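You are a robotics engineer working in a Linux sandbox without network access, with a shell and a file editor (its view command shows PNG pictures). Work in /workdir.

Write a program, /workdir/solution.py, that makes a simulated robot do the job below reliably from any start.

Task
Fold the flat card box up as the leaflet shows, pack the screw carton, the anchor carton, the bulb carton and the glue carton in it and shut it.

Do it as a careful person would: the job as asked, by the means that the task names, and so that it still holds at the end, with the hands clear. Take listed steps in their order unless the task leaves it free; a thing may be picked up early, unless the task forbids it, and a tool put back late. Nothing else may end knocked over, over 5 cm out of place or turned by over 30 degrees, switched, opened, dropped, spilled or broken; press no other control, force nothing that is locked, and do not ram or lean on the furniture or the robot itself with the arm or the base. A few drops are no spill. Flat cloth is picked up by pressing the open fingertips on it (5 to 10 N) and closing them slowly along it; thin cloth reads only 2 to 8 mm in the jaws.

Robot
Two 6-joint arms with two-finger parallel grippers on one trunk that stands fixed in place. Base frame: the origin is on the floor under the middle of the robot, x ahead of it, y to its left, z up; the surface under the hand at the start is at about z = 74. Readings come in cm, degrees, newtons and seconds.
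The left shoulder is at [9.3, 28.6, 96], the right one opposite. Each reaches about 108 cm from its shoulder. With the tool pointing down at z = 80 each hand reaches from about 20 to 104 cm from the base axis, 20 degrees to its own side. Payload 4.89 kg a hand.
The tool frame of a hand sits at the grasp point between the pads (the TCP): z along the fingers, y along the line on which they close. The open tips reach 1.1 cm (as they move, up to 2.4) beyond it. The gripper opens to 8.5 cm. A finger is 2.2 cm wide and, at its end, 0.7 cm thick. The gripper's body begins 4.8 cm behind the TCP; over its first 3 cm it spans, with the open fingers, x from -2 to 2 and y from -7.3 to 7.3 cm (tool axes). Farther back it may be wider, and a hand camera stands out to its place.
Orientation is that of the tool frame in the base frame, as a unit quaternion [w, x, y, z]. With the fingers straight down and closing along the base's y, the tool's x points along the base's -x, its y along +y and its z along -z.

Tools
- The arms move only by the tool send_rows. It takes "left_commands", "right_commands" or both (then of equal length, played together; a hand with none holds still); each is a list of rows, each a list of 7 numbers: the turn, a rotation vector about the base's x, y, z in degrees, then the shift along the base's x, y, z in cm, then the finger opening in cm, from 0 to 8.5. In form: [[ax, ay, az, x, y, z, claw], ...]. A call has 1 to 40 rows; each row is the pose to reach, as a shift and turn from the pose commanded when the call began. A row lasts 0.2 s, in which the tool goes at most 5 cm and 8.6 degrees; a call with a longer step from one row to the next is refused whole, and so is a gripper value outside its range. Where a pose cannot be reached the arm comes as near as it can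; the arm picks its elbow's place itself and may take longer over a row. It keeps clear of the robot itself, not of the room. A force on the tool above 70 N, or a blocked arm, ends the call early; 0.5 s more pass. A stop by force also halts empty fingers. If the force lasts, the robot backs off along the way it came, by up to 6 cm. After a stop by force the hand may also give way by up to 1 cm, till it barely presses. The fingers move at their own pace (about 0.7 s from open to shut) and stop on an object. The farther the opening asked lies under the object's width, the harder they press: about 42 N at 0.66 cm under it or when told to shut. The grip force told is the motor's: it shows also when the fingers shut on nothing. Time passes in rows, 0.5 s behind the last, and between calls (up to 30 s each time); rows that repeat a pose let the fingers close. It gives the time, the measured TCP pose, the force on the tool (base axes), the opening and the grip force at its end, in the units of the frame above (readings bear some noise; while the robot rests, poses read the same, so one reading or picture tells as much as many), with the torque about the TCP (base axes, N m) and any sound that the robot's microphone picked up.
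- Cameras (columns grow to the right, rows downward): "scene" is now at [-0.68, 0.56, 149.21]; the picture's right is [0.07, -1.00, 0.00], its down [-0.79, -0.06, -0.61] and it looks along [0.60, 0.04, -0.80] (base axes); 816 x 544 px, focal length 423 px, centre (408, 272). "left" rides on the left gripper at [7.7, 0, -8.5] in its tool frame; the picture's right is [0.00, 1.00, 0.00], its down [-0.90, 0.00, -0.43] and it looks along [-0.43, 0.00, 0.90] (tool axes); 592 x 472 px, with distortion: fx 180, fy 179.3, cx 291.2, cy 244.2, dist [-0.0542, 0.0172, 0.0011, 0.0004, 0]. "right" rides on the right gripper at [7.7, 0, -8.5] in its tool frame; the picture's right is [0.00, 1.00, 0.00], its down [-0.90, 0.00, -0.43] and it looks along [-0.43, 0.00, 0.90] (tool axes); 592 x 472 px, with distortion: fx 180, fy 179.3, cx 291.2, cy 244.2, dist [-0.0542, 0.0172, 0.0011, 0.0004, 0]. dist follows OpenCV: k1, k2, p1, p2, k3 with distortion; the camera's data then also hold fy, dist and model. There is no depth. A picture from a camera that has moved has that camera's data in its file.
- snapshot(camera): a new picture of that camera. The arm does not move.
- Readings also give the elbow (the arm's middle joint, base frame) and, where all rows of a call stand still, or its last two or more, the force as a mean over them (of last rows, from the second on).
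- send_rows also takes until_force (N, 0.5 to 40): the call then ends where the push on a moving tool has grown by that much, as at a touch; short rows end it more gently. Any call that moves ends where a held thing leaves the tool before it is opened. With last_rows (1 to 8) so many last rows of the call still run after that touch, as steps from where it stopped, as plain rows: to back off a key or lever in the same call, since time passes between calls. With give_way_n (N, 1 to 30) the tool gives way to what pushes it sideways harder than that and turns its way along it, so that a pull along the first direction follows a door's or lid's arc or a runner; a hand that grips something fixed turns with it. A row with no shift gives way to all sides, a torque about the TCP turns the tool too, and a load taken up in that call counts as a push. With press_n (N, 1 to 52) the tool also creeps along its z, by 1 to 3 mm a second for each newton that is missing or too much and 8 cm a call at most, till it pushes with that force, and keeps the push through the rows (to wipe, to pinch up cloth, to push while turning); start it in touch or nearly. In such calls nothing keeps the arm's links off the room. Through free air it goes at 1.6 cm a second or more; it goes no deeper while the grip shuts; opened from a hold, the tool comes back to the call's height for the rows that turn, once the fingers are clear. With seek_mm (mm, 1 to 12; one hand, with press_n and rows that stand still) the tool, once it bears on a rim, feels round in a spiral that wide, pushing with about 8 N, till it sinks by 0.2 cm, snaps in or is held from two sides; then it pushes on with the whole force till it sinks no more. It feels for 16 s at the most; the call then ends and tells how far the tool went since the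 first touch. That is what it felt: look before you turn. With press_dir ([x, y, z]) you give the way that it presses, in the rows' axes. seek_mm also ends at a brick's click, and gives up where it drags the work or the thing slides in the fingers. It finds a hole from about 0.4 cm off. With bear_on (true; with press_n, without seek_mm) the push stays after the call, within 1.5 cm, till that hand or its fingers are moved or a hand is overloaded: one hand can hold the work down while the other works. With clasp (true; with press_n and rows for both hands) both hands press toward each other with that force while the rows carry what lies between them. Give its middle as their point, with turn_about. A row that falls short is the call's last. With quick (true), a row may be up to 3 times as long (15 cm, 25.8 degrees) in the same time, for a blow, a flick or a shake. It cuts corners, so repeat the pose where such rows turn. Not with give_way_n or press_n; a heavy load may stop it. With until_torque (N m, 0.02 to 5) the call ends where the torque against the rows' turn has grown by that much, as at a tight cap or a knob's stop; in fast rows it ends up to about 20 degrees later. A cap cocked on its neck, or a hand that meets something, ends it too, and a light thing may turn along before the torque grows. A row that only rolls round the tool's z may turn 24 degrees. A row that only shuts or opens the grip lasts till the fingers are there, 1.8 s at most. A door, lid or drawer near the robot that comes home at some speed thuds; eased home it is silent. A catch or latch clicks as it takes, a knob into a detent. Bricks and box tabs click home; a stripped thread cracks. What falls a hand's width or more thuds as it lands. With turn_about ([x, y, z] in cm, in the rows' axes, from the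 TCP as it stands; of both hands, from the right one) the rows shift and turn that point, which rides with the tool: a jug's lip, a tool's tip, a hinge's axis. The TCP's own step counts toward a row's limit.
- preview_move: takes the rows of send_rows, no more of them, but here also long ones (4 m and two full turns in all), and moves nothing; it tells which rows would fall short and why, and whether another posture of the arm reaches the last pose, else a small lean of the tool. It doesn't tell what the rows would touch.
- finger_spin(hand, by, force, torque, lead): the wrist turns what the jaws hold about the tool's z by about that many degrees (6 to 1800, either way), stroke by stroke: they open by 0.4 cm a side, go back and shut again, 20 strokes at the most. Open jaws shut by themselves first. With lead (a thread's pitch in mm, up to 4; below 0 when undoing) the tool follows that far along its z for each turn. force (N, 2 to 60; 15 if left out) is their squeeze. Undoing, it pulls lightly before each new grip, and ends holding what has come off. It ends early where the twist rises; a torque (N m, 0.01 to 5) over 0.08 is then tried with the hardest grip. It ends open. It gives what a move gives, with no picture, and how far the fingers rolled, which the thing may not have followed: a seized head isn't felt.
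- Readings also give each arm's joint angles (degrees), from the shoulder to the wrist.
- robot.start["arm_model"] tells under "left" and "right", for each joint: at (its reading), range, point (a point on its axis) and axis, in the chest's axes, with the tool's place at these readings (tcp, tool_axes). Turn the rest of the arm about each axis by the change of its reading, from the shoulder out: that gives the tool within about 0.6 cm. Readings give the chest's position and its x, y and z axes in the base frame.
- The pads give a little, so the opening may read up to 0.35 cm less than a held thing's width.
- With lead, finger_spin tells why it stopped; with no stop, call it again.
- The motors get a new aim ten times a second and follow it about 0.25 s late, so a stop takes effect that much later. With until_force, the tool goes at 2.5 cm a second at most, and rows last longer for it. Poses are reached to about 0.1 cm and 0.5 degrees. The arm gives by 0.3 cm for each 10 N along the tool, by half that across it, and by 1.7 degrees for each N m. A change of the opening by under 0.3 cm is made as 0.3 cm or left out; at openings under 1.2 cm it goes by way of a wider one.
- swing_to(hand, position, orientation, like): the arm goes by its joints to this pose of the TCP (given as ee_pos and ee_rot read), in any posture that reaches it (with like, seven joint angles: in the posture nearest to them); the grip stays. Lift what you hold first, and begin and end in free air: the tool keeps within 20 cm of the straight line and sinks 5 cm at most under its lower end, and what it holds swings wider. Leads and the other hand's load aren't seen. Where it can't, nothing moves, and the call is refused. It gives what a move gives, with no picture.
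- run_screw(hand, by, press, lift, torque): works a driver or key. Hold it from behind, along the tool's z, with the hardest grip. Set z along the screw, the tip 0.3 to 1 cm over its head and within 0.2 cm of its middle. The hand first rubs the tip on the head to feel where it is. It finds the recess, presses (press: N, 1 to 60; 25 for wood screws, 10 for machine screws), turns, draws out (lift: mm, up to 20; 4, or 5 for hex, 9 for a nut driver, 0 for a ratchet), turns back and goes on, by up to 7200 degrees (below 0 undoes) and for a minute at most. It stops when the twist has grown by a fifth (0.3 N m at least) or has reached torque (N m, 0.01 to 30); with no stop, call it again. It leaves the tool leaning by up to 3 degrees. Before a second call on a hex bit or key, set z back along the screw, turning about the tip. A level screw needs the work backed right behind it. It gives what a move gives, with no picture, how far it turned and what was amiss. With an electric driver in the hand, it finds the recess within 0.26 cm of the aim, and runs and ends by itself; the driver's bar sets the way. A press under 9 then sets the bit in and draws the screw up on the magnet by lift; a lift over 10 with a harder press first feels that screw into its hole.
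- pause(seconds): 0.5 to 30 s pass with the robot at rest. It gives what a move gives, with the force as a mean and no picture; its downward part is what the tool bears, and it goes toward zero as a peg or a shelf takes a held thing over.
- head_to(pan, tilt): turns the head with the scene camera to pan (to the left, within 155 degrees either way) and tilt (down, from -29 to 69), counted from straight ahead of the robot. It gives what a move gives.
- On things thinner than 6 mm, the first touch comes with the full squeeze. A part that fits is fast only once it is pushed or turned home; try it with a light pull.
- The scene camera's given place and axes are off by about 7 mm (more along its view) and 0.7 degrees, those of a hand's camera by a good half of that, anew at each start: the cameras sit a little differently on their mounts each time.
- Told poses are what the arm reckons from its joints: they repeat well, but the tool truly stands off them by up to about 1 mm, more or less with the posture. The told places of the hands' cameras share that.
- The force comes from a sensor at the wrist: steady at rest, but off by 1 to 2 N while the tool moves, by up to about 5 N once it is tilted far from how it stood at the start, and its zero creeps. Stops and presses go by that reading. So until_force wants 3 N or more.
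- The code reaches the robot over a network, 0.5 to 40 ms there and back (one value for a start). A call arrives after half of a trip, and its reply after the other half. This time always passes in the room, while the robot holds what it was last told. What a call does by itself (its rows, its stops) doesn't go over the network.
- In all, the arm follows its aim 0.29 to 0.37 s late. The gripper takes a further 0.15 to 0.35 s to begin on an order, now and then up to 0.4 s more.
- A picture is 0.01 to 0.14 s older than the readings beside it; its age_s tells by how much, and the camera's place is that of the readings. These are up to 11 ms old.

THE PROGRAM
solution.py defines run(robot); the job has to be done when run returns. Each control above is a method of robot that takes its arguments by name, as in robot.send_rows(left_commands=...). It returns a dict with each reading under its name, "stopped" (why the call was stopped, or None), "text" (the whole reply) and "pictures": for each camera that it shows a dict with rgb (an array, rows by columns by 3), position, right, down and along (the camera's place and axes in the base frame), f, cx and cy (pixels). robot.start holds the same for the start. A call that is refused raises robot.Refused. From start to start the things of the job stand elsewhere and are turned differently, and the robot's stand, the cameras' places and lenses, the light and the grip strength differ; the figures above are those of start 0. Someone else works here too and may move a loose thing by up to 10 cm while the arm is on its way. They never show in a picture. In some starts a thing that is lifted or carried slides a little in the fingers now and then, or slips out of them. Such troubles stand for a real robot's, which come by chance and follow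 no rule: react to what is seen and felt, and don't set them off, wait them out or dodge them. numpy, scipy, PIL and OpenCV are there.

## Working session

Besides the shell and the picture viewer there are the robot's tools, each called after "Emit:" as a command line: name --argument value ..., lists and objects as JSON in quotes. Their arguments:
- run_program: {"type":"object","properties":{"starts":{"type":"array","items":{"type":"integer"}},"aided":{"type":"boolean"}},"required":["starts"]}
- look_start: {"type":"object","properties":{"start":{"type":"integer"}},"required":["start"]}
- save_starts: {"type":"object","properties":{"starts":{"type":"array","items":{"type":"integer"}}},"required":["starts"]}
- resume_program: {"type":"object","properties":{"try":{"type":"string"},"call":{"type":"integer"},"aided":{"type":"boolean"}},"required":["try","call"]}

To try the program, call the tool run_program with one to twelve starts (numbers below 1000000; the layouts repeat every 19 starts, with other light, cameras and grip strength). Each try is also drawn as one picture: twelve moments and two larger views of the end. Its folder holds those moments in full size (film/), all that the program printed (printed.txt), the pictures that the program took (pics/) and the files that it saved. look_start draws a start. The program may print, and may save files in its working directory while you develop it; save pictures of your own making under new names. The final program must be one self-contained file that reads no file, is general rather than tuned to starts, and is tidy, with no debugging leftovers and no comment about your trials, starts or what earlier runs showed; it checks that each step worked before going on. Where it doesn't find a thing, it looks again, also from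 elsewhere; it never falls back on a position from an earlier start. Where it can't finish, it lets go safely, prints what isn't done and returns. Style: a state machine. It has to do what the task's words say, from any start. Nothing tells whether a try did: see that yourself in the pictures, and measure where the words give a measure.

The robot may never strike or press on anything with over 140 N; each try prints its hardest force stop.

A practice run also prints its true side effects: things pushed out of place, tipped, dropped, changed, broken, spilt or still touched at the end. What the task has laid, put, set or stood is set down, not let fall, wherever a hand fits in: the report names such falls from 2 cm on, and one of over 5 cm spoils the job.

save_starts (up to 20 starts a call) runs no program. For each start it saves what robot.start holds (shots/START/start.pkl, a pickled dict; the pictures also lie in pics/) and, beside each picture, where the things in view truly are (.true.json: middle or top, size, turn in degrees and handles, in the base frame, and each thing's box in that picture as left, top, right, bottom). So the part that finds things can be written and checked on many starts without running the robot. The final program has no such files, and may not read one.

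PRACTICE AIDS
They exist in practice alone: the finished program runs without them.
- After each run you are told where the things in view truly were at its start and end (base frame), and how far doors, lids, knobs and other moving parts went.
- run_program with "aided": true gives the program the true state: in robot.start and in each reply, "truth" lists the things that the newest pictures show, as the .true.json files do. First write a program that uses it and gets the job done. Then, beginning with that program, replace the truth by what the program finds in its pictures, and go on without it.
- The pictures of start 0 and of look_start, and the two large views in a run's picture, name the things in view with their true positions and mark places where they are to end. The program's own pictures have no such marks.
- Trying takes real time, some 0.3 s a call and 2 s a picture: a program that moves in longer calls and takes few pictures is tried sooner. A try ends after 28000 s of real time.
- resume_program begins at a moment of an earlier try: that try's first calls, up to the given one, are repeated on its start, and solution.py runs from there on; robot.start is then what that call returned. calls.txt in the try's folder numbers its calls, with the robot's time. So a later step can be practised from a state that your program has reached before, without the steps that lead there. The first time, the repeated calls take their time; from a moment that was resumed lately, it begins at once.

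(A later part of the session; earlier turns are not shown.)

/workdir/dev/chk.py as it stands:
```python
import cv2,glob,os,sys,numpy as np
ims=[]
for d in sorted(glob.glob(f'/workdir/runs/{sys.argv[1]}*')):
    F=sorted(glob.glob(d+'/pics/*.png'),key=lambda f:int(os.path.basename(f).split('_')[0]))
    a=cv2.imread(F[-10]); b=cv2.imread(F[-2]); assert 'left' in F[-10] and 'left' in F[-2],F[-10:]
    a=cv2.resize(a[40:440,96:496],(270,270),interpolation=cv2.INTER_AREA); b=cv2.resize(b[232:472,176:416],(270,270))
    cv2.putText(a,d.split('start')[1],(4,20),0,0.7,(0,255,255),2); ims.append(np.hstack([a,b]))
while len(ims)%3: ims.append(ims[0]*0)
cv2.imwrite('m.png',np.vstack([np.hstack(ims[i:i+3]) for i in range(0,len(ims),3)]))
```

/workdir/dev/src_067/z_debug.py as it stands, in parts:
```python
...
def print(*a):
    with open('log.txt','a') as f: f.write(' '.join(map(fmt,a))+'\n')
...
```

Emit:
run_program --starts '[575,576,577,582,584,586,588]'

```text
start 575: the program ran to its end; ended at 882 s after 400 calls; force stops 0; side effects: none; picture: runs/068_start575/film.png
truly, at the start (base frame, cm): flat card box middle [43.6, -9.9, 74.1], turned -179.0 degrees; screw carton middle [39.4, 19.9, 75.9], turned 121.0 degrees; flat card box inside top [43.6, -10.1, 74.3], turned -179.0 degrees; anchor carton middle [45.4, 24.0, 75.9], turned 124.0 degrees; bulb carton middle [51.3, 28.0, 76.2], turned 127.0 degrees; glue carton middle [57.2, 32.1, 75.8], turned 121.0 degrees; box leaflet middle [70.5, -17.0, 87.3], turned -95.0 degrees; flat card box left side middle [55.3, -9.7, 74.1], turned to 0.0 degrees (shut 90.0, open 0.0); flat card box left front ear middle [55.1, 2.5, 74.1], turned to -0.0 degrees (shut 90.0, open 0.0); flat card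 box left back ear middle [55.5, -21.9, 74.1], turned to 0.0 degrees (shut 90.0, open 0.0); flat card box front wall middle [43.4, 2.3, 74.1], turned to -0.0 degrees (shut 90.0, open 0.0); flat card box wall top middle [43.3, 5.2, 74.1], turned to -0.0 degrees (shut 90.0, open 0.0); flat card box back wall middle [43.8, -22.2, 74.1], turned to -0.0 degrees (shut 90.0, open 0.0); goods board middle [48.3, 26.0, 74.4], turned 124.0 degrees; flat card box inner wall middle [43.3, 8.0, 74.1], turned to 0.0 degrees (shut 90.0, open 0.0); flat card box right side middle [31.9, -10.2, 74.1], turned to 0.0 degrees (shut 90.0, open 0.0)
truly, at the end (base frame, cm): flat card box back wall middle [45.0, -33.0, 76.7], turned to 87.5 degrees (shut 90.0, open 0.0); flat card box lid middle [43.0, -24.1, 79.2], turned to 92.5 degrees (shut 90.0, open 0.0); flat card box right lid wing middle [34.6, -25.6, 77.2], turned to 94.5 degrees (shut 90.0, open 0.0); flat card box right side middle [34.0, -25.4, 76.7], turned to 90.1 degrees (shut 90.0, open 0.0); goods board middle [48.3, 26.0, 74.4], turned 124.0 degrees; flat card box left side middle [51.8, -21.5, 76.7], turned to 90.3 degrees (shut 90.0, open 0.0); flat card box wall top middle [40.9, -14.3, 79.2], turned to 92.2 degrees (shut 90.0, open 0.0); flat card box lid flap middle [41.0, -15.1, 77.1], turned to 87.2 degrees (shut 90.0, open 0.0); flat card box inner wall middle [41.0, -14.7, 76.7], turned to 87.0 degrees (shut 90.0, open 0.0); flat card box front wall middle [40.8, -14.0, 76.7], turned to 89.5 degrees (shut 90.0, open 0.0)
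truly, parts that move: flat card box left side turns from 90 (shut) to 0 (open) degrees: 0 at the start, 0 to 158 on the way, 90.3 at the end; flat card box left front ear turns from 90 (shut) to 0 (open) degrees: -0 at the start, -69 to 153.6 on the way, 89.6 at the end; flat card box left back ear turns from 90 (shut) to 0 (open) degrees: 0 at the start, -69 to 154.7 on the way, 89.5 at the end; flat card box front wall turns from 90 (shut) to 0 (open) degrees: -0 at the start, -0 to 90.6 on the way, 89.5 at the end; flat card box wall top turns from 90 (shut) to 0 (open) degrees: -0 at the start, -0 to 98.1 on the way, 92.2 at the end; flat card box back wall turns from 90 (shut) to 0 (open) degrees: -0 at the start, -1.2 to 90.5 on the way, 87.5 at the end; flat card box inner wall turns from 90 (shut) to 0 (open) degrees: 0 at the start, 0 to 109.7 on the way, 87 at the end; flat card box right side turns from 90 (shut) to 0 (open) degrees: 0 at the start, 0 to 158.5 on the way, 90.1 at the end
The box is folded, packed and shut.

start 576: the program ran to its end; ended at 850 s after 384 calls; force stops 0; side effects: none; picture: runs/068_start576/film.png
truly, at the start (base frame, cm): flat card box middle [42.0, -18.3, 74.1], turned 167.0 degrees; screw carton middle [51.3, 18.3, 75.9], turned -111.0 degrees; flat card box inside top [42.0, -18.4, 74.3], turned 167.0 degrees; anchor carton middle [44.4, 20.6, 75.9], turned -108.0 degrees; bulb carton middle [37.6, 22.8, 76.2], turned -105.0 degrees; glue carton middle [30.8, 25.1, 75.8], turned -111.0 degrees; flat card box left front ear middle [56.3, -9.0, 74.1], turned to -0.0 degrees (shut 90.0, open 0.0); box leaflet middle [68.5, -22.6, 87.3], turned -94.0 degrees; flat card box wall top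 middle [45.5, -3.6, 74.1], turned to -0.0 degrees (shut 90.0, open 0.0); goods board middle [41.0, 21.7, 74.4], turned -108.0 degrees; flat card box front wall middle [44.9, -6.4, 74.1], turned to -0.0 degrees (shut 90.0, open 0.0); flat card box inner wall middle [46.2, -0.8, 74.1], turned to 0.0 degrees (shut 90.0, open 0.0); flat card box left side middle [53.5, -21.0, 74.1], turned to 0.0 degrees (shut 90.0, open 0.0); flat card box right front ear middle [33.5, -3.7, 74.1], turned to -0.0 degrees (shut 90.0, open 0.0); flat card box right side middle [30.6, -15.6, 74.1], turned to 0.0 degrees (shut 90.0, open 0.0); flat card box left back ear middle [50.6, -32.8, 74.1], turned to 0.0 degrees (shut 90.0, open 0.0)
truly, at the end (base frame, cm): goods board middle [41.0, 21.7, 74.4], turned -108.0 degrees; box leaflet middle [68.5, -22.6, 87.3], turned -94.0 degrees; flat card box wall top middle [48.8, 7.2, 79.2], turned to 92.5 degrees (shut 90.0, open 0.0); flat card box back wall middle [47.4, -11.8, 76.7], turned to 87.5 degrees (shut 90.0, open 0.0)
truly, parts that move: flat card box left front ear turns from 90 (shut) to 0 (open) degrees: -0 at the start, -69 to 154.9 on the way, 89.6 at the end; flat card box wall top turns from 90 (shut) to 0 (open) degrees: -0 at the start, -0 to 96.8 on the way, 92.5 at the end; flat card box front wall turns from 90 (shut) to 0 (open) degrees: -0 at the start, -0 to 90.5 on the way, 89.5 at the end; flat card box inner wall turns from 90 (shut) to 0 (open) degrees: 0 at the start, 0 to 110.2 on the way, 86.7 at the end; flat card box left side turns from 90 (shut) to 0 (open) degrees: 0 at the start, 0 to 158 on the way, 89.9 at the end; flat card box right front ear turns from 90 (shut) to 0 (open) degrees: -0 at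 the start, -69.6 to 155.6 on the way, 89.6 at the end; flat card box right side turns from 90 (shut) to 0 (open) degrees: 0 at the start, 0 to 158.2 on the way, 90.1 at the end; flat card box left back ear turns from 90 (shut) to 0 (open) degrees: 0 at the start, -69 to 155.1 on the way, 89.5 at the end
The box is folded, packed and shut.

start 577: the program ran to its end; ended at 858 s after 385 calls; force stops 0; side effects: none; picture: runs/068_start577/film.png
truly, at the start (base frame, cm): flat card box middle [40.5, -15.8, 74.1], turned 180.0 degrees; screw carton middle [65.7, 25.3, 75.9], turned -65.0 degrees; flat card box inside top [40.5, -15.9, 74.3], turned 180.0 degrees; anchor carton middle [59.3, 22.0, 75.9], turned -62.0 degrees; bulb carton middle [52.9, 18.7, 76.2], turned -59.0 degrees; glue carton middle [46.5, 15.3, 75.8], turned -65.0 degrees; box leaflet middle [72.1, -18.5, 87.3], turned -99.0 degrees; flat card box left side middle [52.2, -15.8, 74.1], turned to 0.0 degrees (shut 90.0, open 0.0); flat card box left back ear middle [52.2, -28.0, 74.1], turned to 0.0 degrees (shut 90.0, open 0.0); flat card box left front ear middle [52.2, -3.5, 74.1], turned to -0.0 degrees (shut 90.0, open 0.0); flat card box left lid wing middle [51.2, -40.0, 74.1], turned to 0.0 degrees (shut 90.0, open 0.0); flat card box back wall middle [40.5, -28.0, 74.1], turned to -0.0 degrees (shut 90.0, open 0.0); goods board middle [56.1, 20.3, 74.4], turned -62.0 degrees; flat card box front wall middle [40.5, -3.5, 74.1], turned to -0.0 degrees (shut 90.0, open 0.0); flat card box wall top middle [40.5, -0.6, 74.1], turned to -0.0 degrees (shut 90.0, open 0.0); flat card box lid middle [40.5, -39.7, 74.1], turned to 0.0 degrees (shut 90.0, open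 0.0)
truly, at the end (base frame, cm): flat card box back wall middle [45.5, -33.1, 76.7], turned to 87.5 degrees (shut 90.0, open 0.0); flat card box lid middle [43.9, -24.2, 79.2], turned to 92.5 degrees (shut 90.0, open 0.0); flat card box right lid wing middle [35.5, -25.4, 77.2], turned to 94.9 degrees (shut 90.0, open 0.0); flat card box right side middle [34.8, -25.1, 76.7], turned to 90.1 degrees (shut 90.0, open 0.0); flat card box left side middle [52.8, -21.9, 76.7], turned to 89.9 degrees (shut 90.0, open 0.0); flat card box wall top middle [42.2, -14.3, 79.2], turned to 94.0 degrees (shut 90.0, open 0.0); goods board middle [56.1, 20.3, 74.4], turned -62.0 degrees; flat card box lid flap middle [42.3, -15.1, 77.1], turned to 87.1 degrees (shut 90.0, open 0.0); flat card box inner wall middle [42.2, -14.7, 76.7], turned to 85.2 degrees (shut 90.0, open 0.0); flat card box front wall middle [42.1, -14.0, 76.7], turned to 89.5 degrees (shut 90.0, open 0.0)
truly, parts that move: flat card box left side turns from 90 (shut) to 0 (open) degrees: 0 at the start, 0 to 158.2 on the way, 89.9 at the end; flat card box left back ear turns from 90 (shut) to 0 (open) degrees: 0 at the start, -69.7 to 153.6 on the way, 89.5 at the end; flat card box left front ear turns from 90 (shut) to 0 (open) degrees: -0 at the start, -69.7 to 153.4 on the way, 89.6 at the end; flat card box left lid wing turns from 90 (shut) to 0 (open) degrees: 0 at the start, 0 to 164.5 on the way, 96.4 at the end; flat card box back wall turns from 90 (shut) to 0 (open) degrees: -0 at the start, -0.2 to 90.5 on the way, 87.5 at the end; flat card box front wall turns from 90 (shut) to 0 (open) degrees: -0 at the start, -0 to 90.6 on the way, 89.5 at the end; flat card box wall top turns from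 90 (shut) to 0 (open) degrees: -0 at the start, -0 to 97.8 on the way, 94 at the end; flat card box lid turns from 90 (shut) to 0 (open) degrees: 0 at the start, -2.5 to 92.5 on the way, 92.5 at the end
The box is folded, packed and shut.

start 582: the program ran to its end; ended at 783 s after 361 calls; force stops 0; side effects: none; picture: runs/068_start582/film.png
truly, at the start (base frame, cm): flat card box middle [50.4, -10.4, 74.1], turned 171.0 degrees; screw carton middle [75.3, 26.7, 75.9], turned -68.0 degrees; flat card box inside top [50.4, -10.6, 74.3], turned 171.0 degrees; anchor carton middle [68.7, 23.7, 75.9], turned -65.0 degrees; bulb carton middle [62.2, 20.7, 76.2], turned -62.0 degrees; glue carton middle [55.6, 17.7, 75.8], turned -68.0 degrees; flat card box back wall middle [48.6, -22.5, 74.1], turned to -0.0 degrees (shut 90.0, open 0.0); flat card box left back ear middle [60.1, -24.2, 74.1], turned to 0.0 degrees (shut 90.0, open 0.0); flat card box left side middle [62.0, -12.2, 74.1], turned to 0.0 degrees (shut 90.0, open 0.0); flat card box right back ear middle [37.0, -20.7, 74.1], turned to 0.0 degrees (shut 90.0, open 0.0); flat card box right side middle [38.8, -8.7, 74.1], turned to 0.0 degrees (shut 90.0, open 0.0); flat card box lid middle [46.8, -34.1, 74.1], turned to 0.0 degrees (shut 90.0, open 0.0); flat card box left lid wing middle [57.3, -36.0, 74.1], turned to 0.0 degrees (shut 90.0, open 0.0); goods board middle [65.5, 22.2, 74.4], turned -65.0 degrees; flat card box front wall middle [52.3, 1.7, 74.1], turned to -0.0 degrees (shut 90.0, open 0.0); flat card box left front ear middle [63.8, -0.1, 74.1], turned to -0.0 degrees (shut 90.0, open 0.0)
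truly, at the end (base frame, cm): flat card box back wall middle [52.0, -22.5, 76.7], turned to 87.5 degrees (shut 90.0, open 0.0); flat card box right lid wing middle [42.4, -14.2, 77.2], turned to 94.6 degrees (shut 90.0, open 0.0); flat card box lid middle [50.9, -13.5, 79.2], turned to 92.6 degrees (shut 90.0, open 0.0); flat card box right side middle [41.8, -13.9, 76.7], turned to 90.2 degrees (shut 90.0, open 0.0)
truly, parts that move: flat card box back wall turns from 90 (shut) to 0 (open) degrees: -0 at the start, -1.3 to 90.5 on the way, 87.5 at the end; flat card box left back ear turns from 90 (shut) to 0 (open) degrees: 0 at the start, -68.6 to 154.4 on the way, 89.5 at the end; flat card box left side turns from 90 (shut) to 0 (open) degrees: 0 at the start, 0 to 157.9 on the way, 90.3 at the end; flat card box right back ear turns from 90 (shut) to 0 (open) degrees: 0 at the start, -70.7 to 154.1 on the way, 89.5 at the end; flat card box right side turns from 90 (shut) to 0 (open) degrees: 0 at the start, 0 to 158.5 on the way, 90.2 at the end; flat card box lid turns from 90 (shut) to 0 (open) degrees: 0 at the start, -1.5 to 92.6 on the way, 92.6 at the end; flat card box left lid wing turns from 90 (shut) to 0 (open) degrees: 0 at the start, 0 to 162.7 on the way, 95.2 at the end; flat card box front wall turns from 90 (shut) to 0 (open) degrees: -0 at the start, -0 to 90.5 on the way, 89.5 at the end
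The box is folded, packed and shut.

start 584: the program ran to its end; ended at 815 s after 359 calls; force stops 0; side effects: none; picture: runs/068_start584/film.png
truly, at the start (base frame, cm): flat card box middle [57.0, -13.6, 74.1], turned -177.0 degrees; screw carton middle [70.0, 38.0, 75.9], turned -28.0 degrees; flat card box inside top [57.0, -13.8, 74.3], turned -177.0 degrees; anchor carton middle [66.9, 31.5, 75.9], turned -25.0 degrees; bulb carton middle [63.9, 24.9, 76.2], turned -22.0 degrees; glue carton middle [60.8, 18.4, 75.8], turned -28.0 degrees; flat card box back wall middle [57.6, -25.8, 74.1], turned to -0.0 degrees (shut 90.0, open 0.0); flat card box left side middle [68.7, -13.1, 74.1], turned to 0.0 degrees (shut 90.0, open 0.0); flat card box right side middle [45.3, -14.2, 74.1], turned to 0.0 degrees (shut 90.0, open 0.0); goods board middle [65.4, 28.2, 74.4], turned -25.0 degrees; flat card box left back ear middle [69.3, -25.3, 74.1], turned to 0.0 degrees (shut 90.0, open 0.0); flat card box right back ear middle [45.9, -26.3, 74.1], turned to 0.0 degrees (shut 90.0, open 0.0); flat card box front wall middle [56.5, -1.4, 74.1], turned to -0.0 degrees (shut 90.0, open 0.0); box leaflet middle [86.1, -12.5, 87.3], turned -103.0 degrees; flat card box wall top middle [56.3, 1.5, 74.1], turned to -0.0 degrees (shut 90.0, open 0.0); flat card box left front ear middle [68.1, -0.9, 74.1], turned to -0.0 degrees (shut 90.0, open 0.0)
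truly, at the end (base frame, cm): flat card box back wall middle [53.3, -19.2, 76.7], turned to 87.5 degrees (shut 90.0, open 0.0); goods board middle [65.4, 28.2, 74.4], turned -25.0 degrees
truly, parts that move: flat card box back wall turns from 90 (shut) to 0 (open) degrees: -0 at the start, -1.1 to 90.5 on the way, 87.5 at the end; flat card box left side turns from 90 (shut) to 0 (open) degrees: 0 at the start, 0 to 158.3 on the way, 90.6 at the end; flat card box right side turns from 90 (shut) to 0 (open) degrees: 0 at the start, 0 to 158.6 on the way, 90.7 at the end; flat card box left back ear turns from 90 (shut) to 0 (open) degrees: 0 at the start, -70 to 155.4 on the way, 89.5 at the end; flat card box right back ear turns from 90 (shut) to 0 (open) degrees: 0 at the start, -71 to 153.3 on the way, 89.5 at the end; flat card box front wall turns from 90 (shut) to 0 (open) degrees: -0 at the start, -0 to 90.6 on the way, 89.5 at the end; flat card box wall top turns from 90 (shut) to 0 (open) degrees: -0 at the start, -0 to 97.6 on the way, 94.5 at the end; flat card box left front ear turns from 90 (shut) to 0 (open) degrees: -0 at the start, -70 to 153.6 on the way, 89.6 at the end
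The box is folded, packed and shut.

start 586: the program ran to its end; ended at 885 s after 397 calls; force stops 0; side effects: none; picture: runs/068_start586/film.png
truly, at the start (base frame, cm): flat card box middle [37.6, -9.3, 74.1], turned -160.0 degrees; screw carton middle [34.4, 30.0, 75.9], turned 38.0 degrees; flat card box inside top [37.6, -9.5, 74.3], turned -160.0 degrees; anchor carton middle [39.1, 24.5, 75.9], turned 41.0 degrees; bulb carton middle [43.9, 19.1, 76.2], turned 44.0 degrees; glue carton middle [48.6, 13.6, 75.8], turned 38.0 degrees; box leaflet middle [72.4, -26.4, 87.3], turned -102.0 degrees; flat card box left back ear middle [52.7, -16.7, 74.1], turned to 0.0 degrees (shut 90.0, open 0.0); flat card box left side middle [48.6, -5.2, 74.1], turned to 0.0 degrees (shut 90.0, open 0.0); flat card box left lid wing middle [56.0, -28.4, 74.1], turned to 0.0 degrees (shut 90.0, open 0.0); flat card box left front ear middle [44.3, 6.2, 74.1], turned to -0.0 degrees (shut 90.0, open 0.0); flat card box back wall middle [41.8, -20.8, 74.1], turned to -0.0 degrees (shut 90.0, open 0.0); flat card box lid middle [45.8, -31.7, 74.1], turned to 0.0 degrees (shut 90.0, open 0.0); goods board middle [41.5, 21.8, 74.4], turned 41.0 degrees; flat card box front wall middle [33.3, 2.2, 74.1], turned to -0.0 degrees (shut 90.0, open 0.0); flat card box wall top middle [32.3, 4.9, 74.1], turned to -0.0 degrees (shut 90.0, open 0.0)
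truly, at the end (base frame, cm): goods board middle [41.5, 21.8, 74.4], turned 41.0 degrees; flat card box back wall middle [49.4, -15.6, 76.7], turned to 87.5 degrees (shut 90.0, open 0.0); box leaflet middle [72.4, -26.4, 87.3], turned -102.0 degrees
truly, parts that move: flat card box left back ear turns from 90 (shut) to 0 (open) degrees: 0 at the start, -71.4 to 154.3 on the way, 89.5 at the end; flat card box left side turns from 90 (shut) to 0 (open) degrees: 0 at the start, 0 to 158.7 on the way, 90 at the end; flat card box left lid wing turns from 90 (shut) to 0 (open) degrees: 0 at the start, 0 to 162.8 on the way, 95.4 at the end; flat card box left front ear turns from 90 (shut) to 0 (open) degrees: -0 at the start, -71.4 to 153.7 on the way, 89.6 at the end; flat card box back wall turns from 90 (shut) to 0 (open) degrees: -0 at the start, -1.7 to 90.5 on the way, 87.5 at the end; flat card box lid turns from 90 (shut) to 0 (open) degrees: 0 at the start, -1.9 to 92.5 on the way, 92.5 at the end; flat card box front wall turns from 90 (shut) to 0 (open) degrees: -0 at the start, -0 to 90.7 on the way, 89.5 at the end; flat card box wall top turns from 90 (shut) to 0 (open) degrees: -0 at the start, -0 to 97.9 on the way, 94.8 at the end
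The box is folded, packed and shut.

start 588: the program ran to its end; ended at 912 s after 398 calls; force stops 0; side effects: none; picture: runs/068_start588/film.png
truly, at the start (base frame, cm): flat card box middle [47.6, -13.6, 74.1], turned 152.0 degrees; screw carton middle [51.4, 22.2, 75.9], turned 107.0 degrees; flat card box inside top [47.6, -13.7, 74.3], turned 152.0 degrees; anchor carton middle [58.1, 24.6, 75.9], turned 110.0 degrees; bulb carton middle [64.9, 27.0, 76.2], turned 113.0 degrees; glue carton middle [71.7, 29.5, 75.8], turned 107.0 degrees; box leaflet middle [84.1, -10.2, 87.3], turned -109.0 degrees; flat card box left front ear middle [63.7, -8.2, 74.1], turned to -0.0 degrees (shut 90.0, open 0.0); flat card box left side middle [58.0, -19.0, 74.1], turned to 0.0 degrees (shut 90.0, open 0.0); goods board middle [61.5, 25.8, 74.4], turned 110.0 degrees; flat card box front wall middle [53.3, -2.8, 74.1], turned to -0.0 degrees (shut 90.0, open 0.0); flat card box wall top middle [54.7, -0.2, 74.1], turned to -0.0 degrees (shut 90.0, open 0.0); flat card box inner wall middle [56.0, 2.3, 74.1], turned to 0.0 degrees (shut 90.0, open 0.0); flat card box left back ear middle [52.3, -29.8, 74.1], turned to 0.0 degrees (shut 90.0, open 0.0); flat card box right front ear middle [43.0, 2.7, 74.1], turned to -0.0 degrees (shut 90.0, open 0.0); flat card box back wall middle [42.0, -24.4, 74.1], turned to -0.0 degrees (shut 90.0, open 0.0)
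truly, at the end (base frame, cm): flat card box back wall middle [51.6, -18.5, 76.7], turned to 87.5 degrees (shut 90.0, open 0.0); goods board middle [61.5, 25.8, 74.4], turned 110.0 degrees
truly, parts that move: flat card box left front ear turns from 90 (shut) to 0 (open) degrees: -0 at the start, -69.2 to 153.9 on the way, 89.6 at the end; flat card box left side turns from 90 (shut) to 0 (open) degrees: 0 at the start, 0 to 158 on the way, 90.6 at the end; flat card box front wall turns from 90 (shut) to 0 (open) degrees: -0 at the start, -0 to 90.6 on the way, 89.4 at the end; flat card box wall top turns from 90 (shut) to 0 (open) degrees: -0 at the start, -0 to 95.1 on the way, 91.4 at the end; flat card box inner wall turns from 90 (shut) to 0 (open) degrees: 0 at the start, 0 to 131.2 on the way, 87.8 at the end; flat card box left back ear turns from 90 (shut) to 0 (open) degrees: 0 at the start, -69.1 to 154.6 on the way, 89.5 at the end; flat card box right front ear turns from 90 (shut) to 0 (open) degrees: -0 at the start, -68.9 to 153.5 on the way, 89.6 at the end; flat card box back wall turns from 90 (shut) to 0 (open) degrees: -0 at the start, -0.4 to 90.5 on the way, 87.5 at the end
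The box is folded, packed and shut.
```

```bash
cd /workdir/dev && cmp ../solution.py ../runs/068_start588/solution.py && cmp ../solution.py ../runs/067_start570/solution.py && echo same; cat ../runs/06[78]*/printed.txt | sort | uniq -c | cut -c1-170
python chk.py 068 && python - <<'E'
import cv2,glob,os,numpy as np
F=sorted(glob.glob('/workdir/runs/067_start581/pics/*.png'),key=lambda f:int(os.path.basename(f).split('_')[0]))
solo=[f for i,f in enumerate(F[12:-1],12) if 'left' in f and 'scene' not in F[i-1]]
print([os.path.basename(f)[:3] for f in solo])
ims=[]
for f in solo[:18]:
    a=cv2.resize(cv2.imread(f)[20:460,76:516],(270,270),interpolation=cv2.INTER_AREA); cv2.putText(a,'581/'+os.path.basename(f)[:3],(4,20),0,0.7,(0,255,255),2); ims.append(a)
while len(ims)%6: ims.append(ims[0]*0)
cv2.imwrite('m2.png',np.vstack([np.hstack(ims[i:i+6]) for i in range(0,len(ims),6)]))
E
```

```text
same
      1 Setback in packing the four cartons: a move ended early: stopped in row 5 (left hand): the held thing left the tool; the commanded pose is now the measured one
     19 The box is folded, packed and shut.
['314', '316', '318', '331', '333', '335', '348', '350', '352', '365', '367', '369', '384', '386', '388', '401']
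```

View /workdir/dev/m.png

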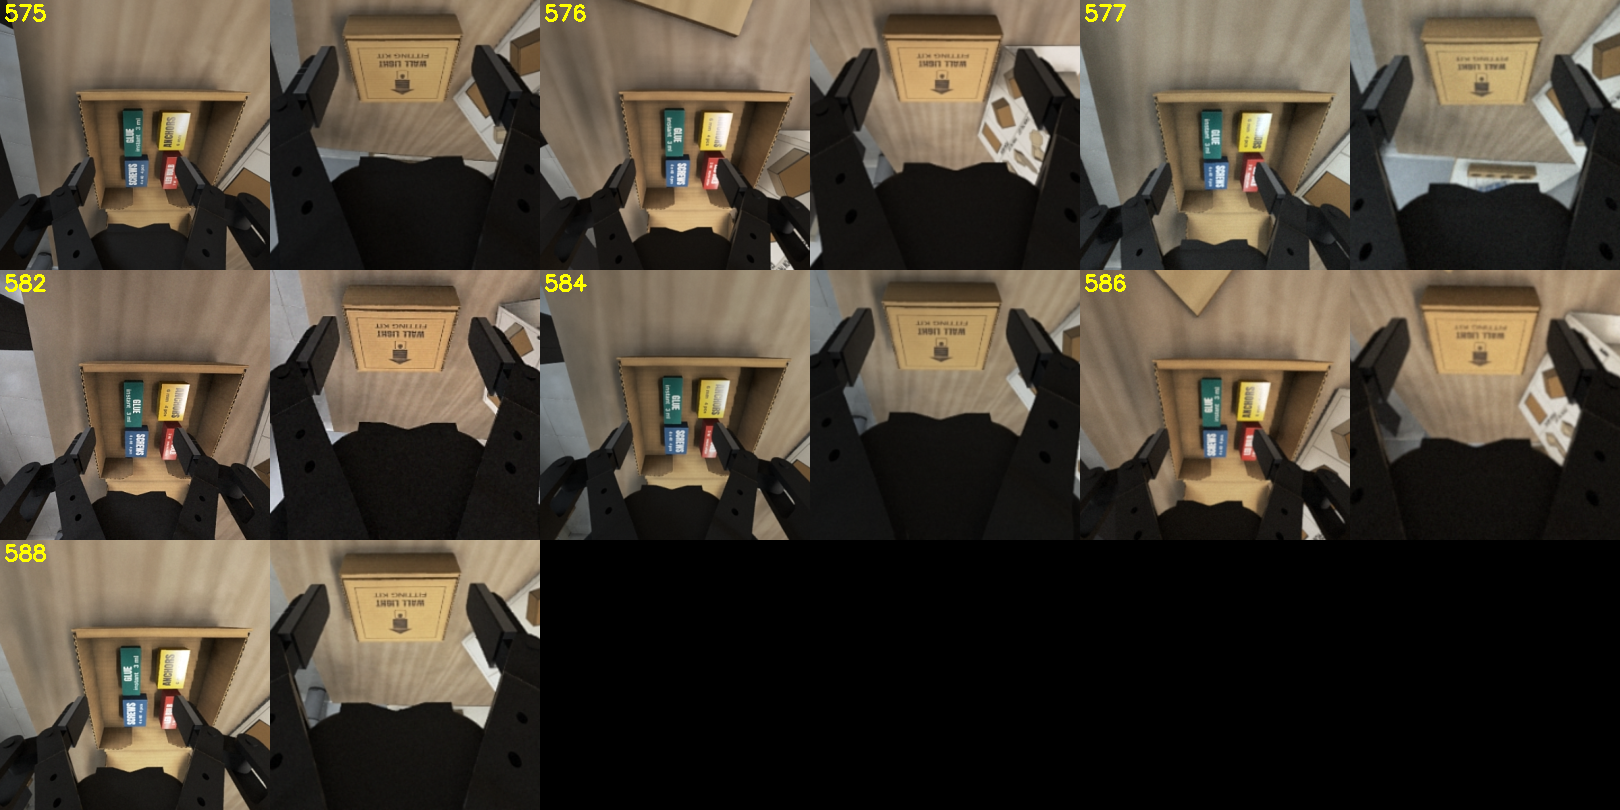

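View /workdir/dev/m2.png

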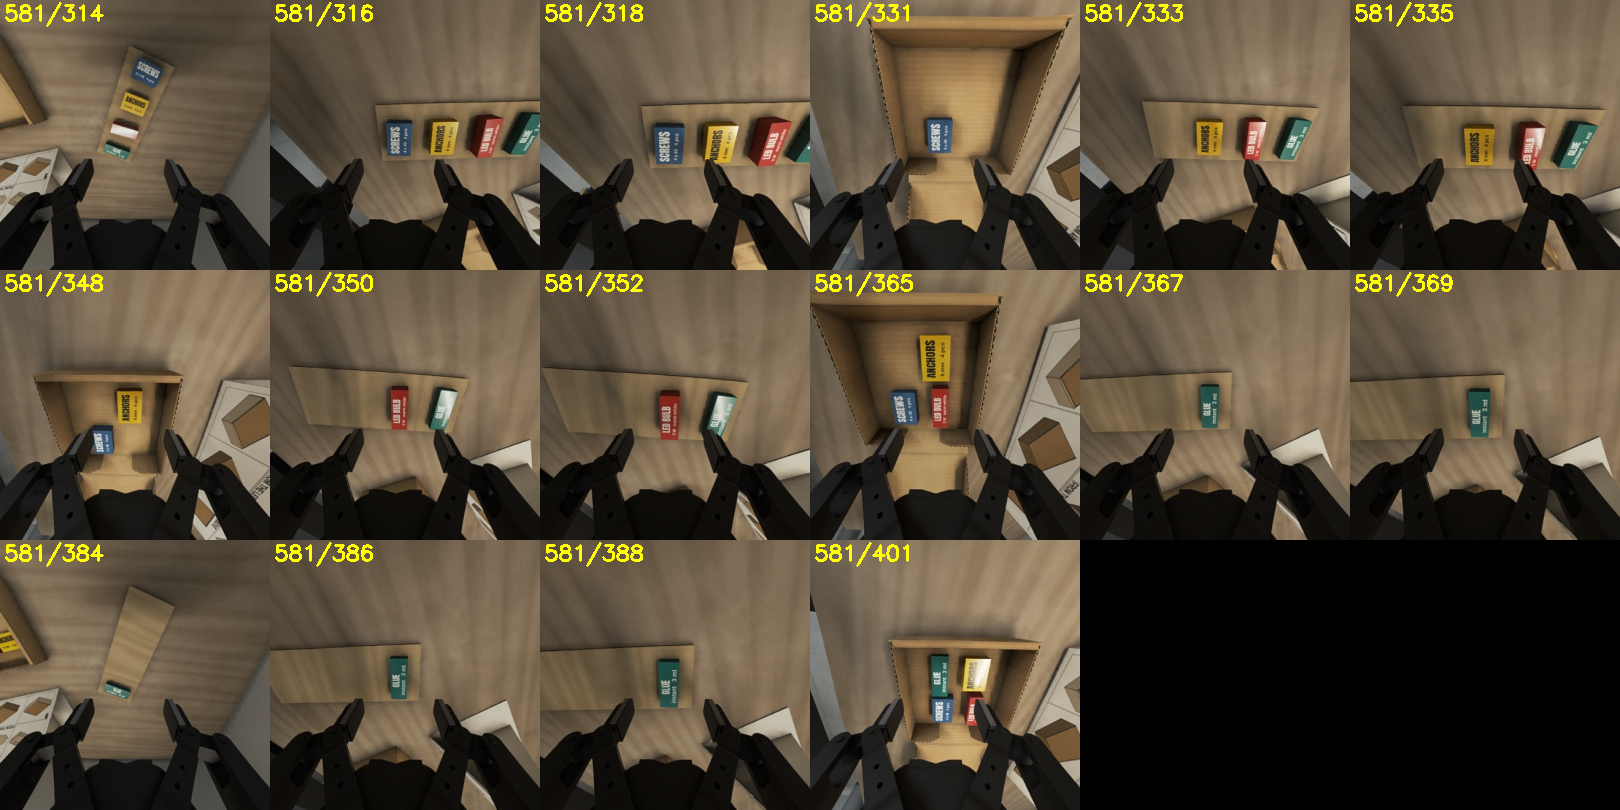

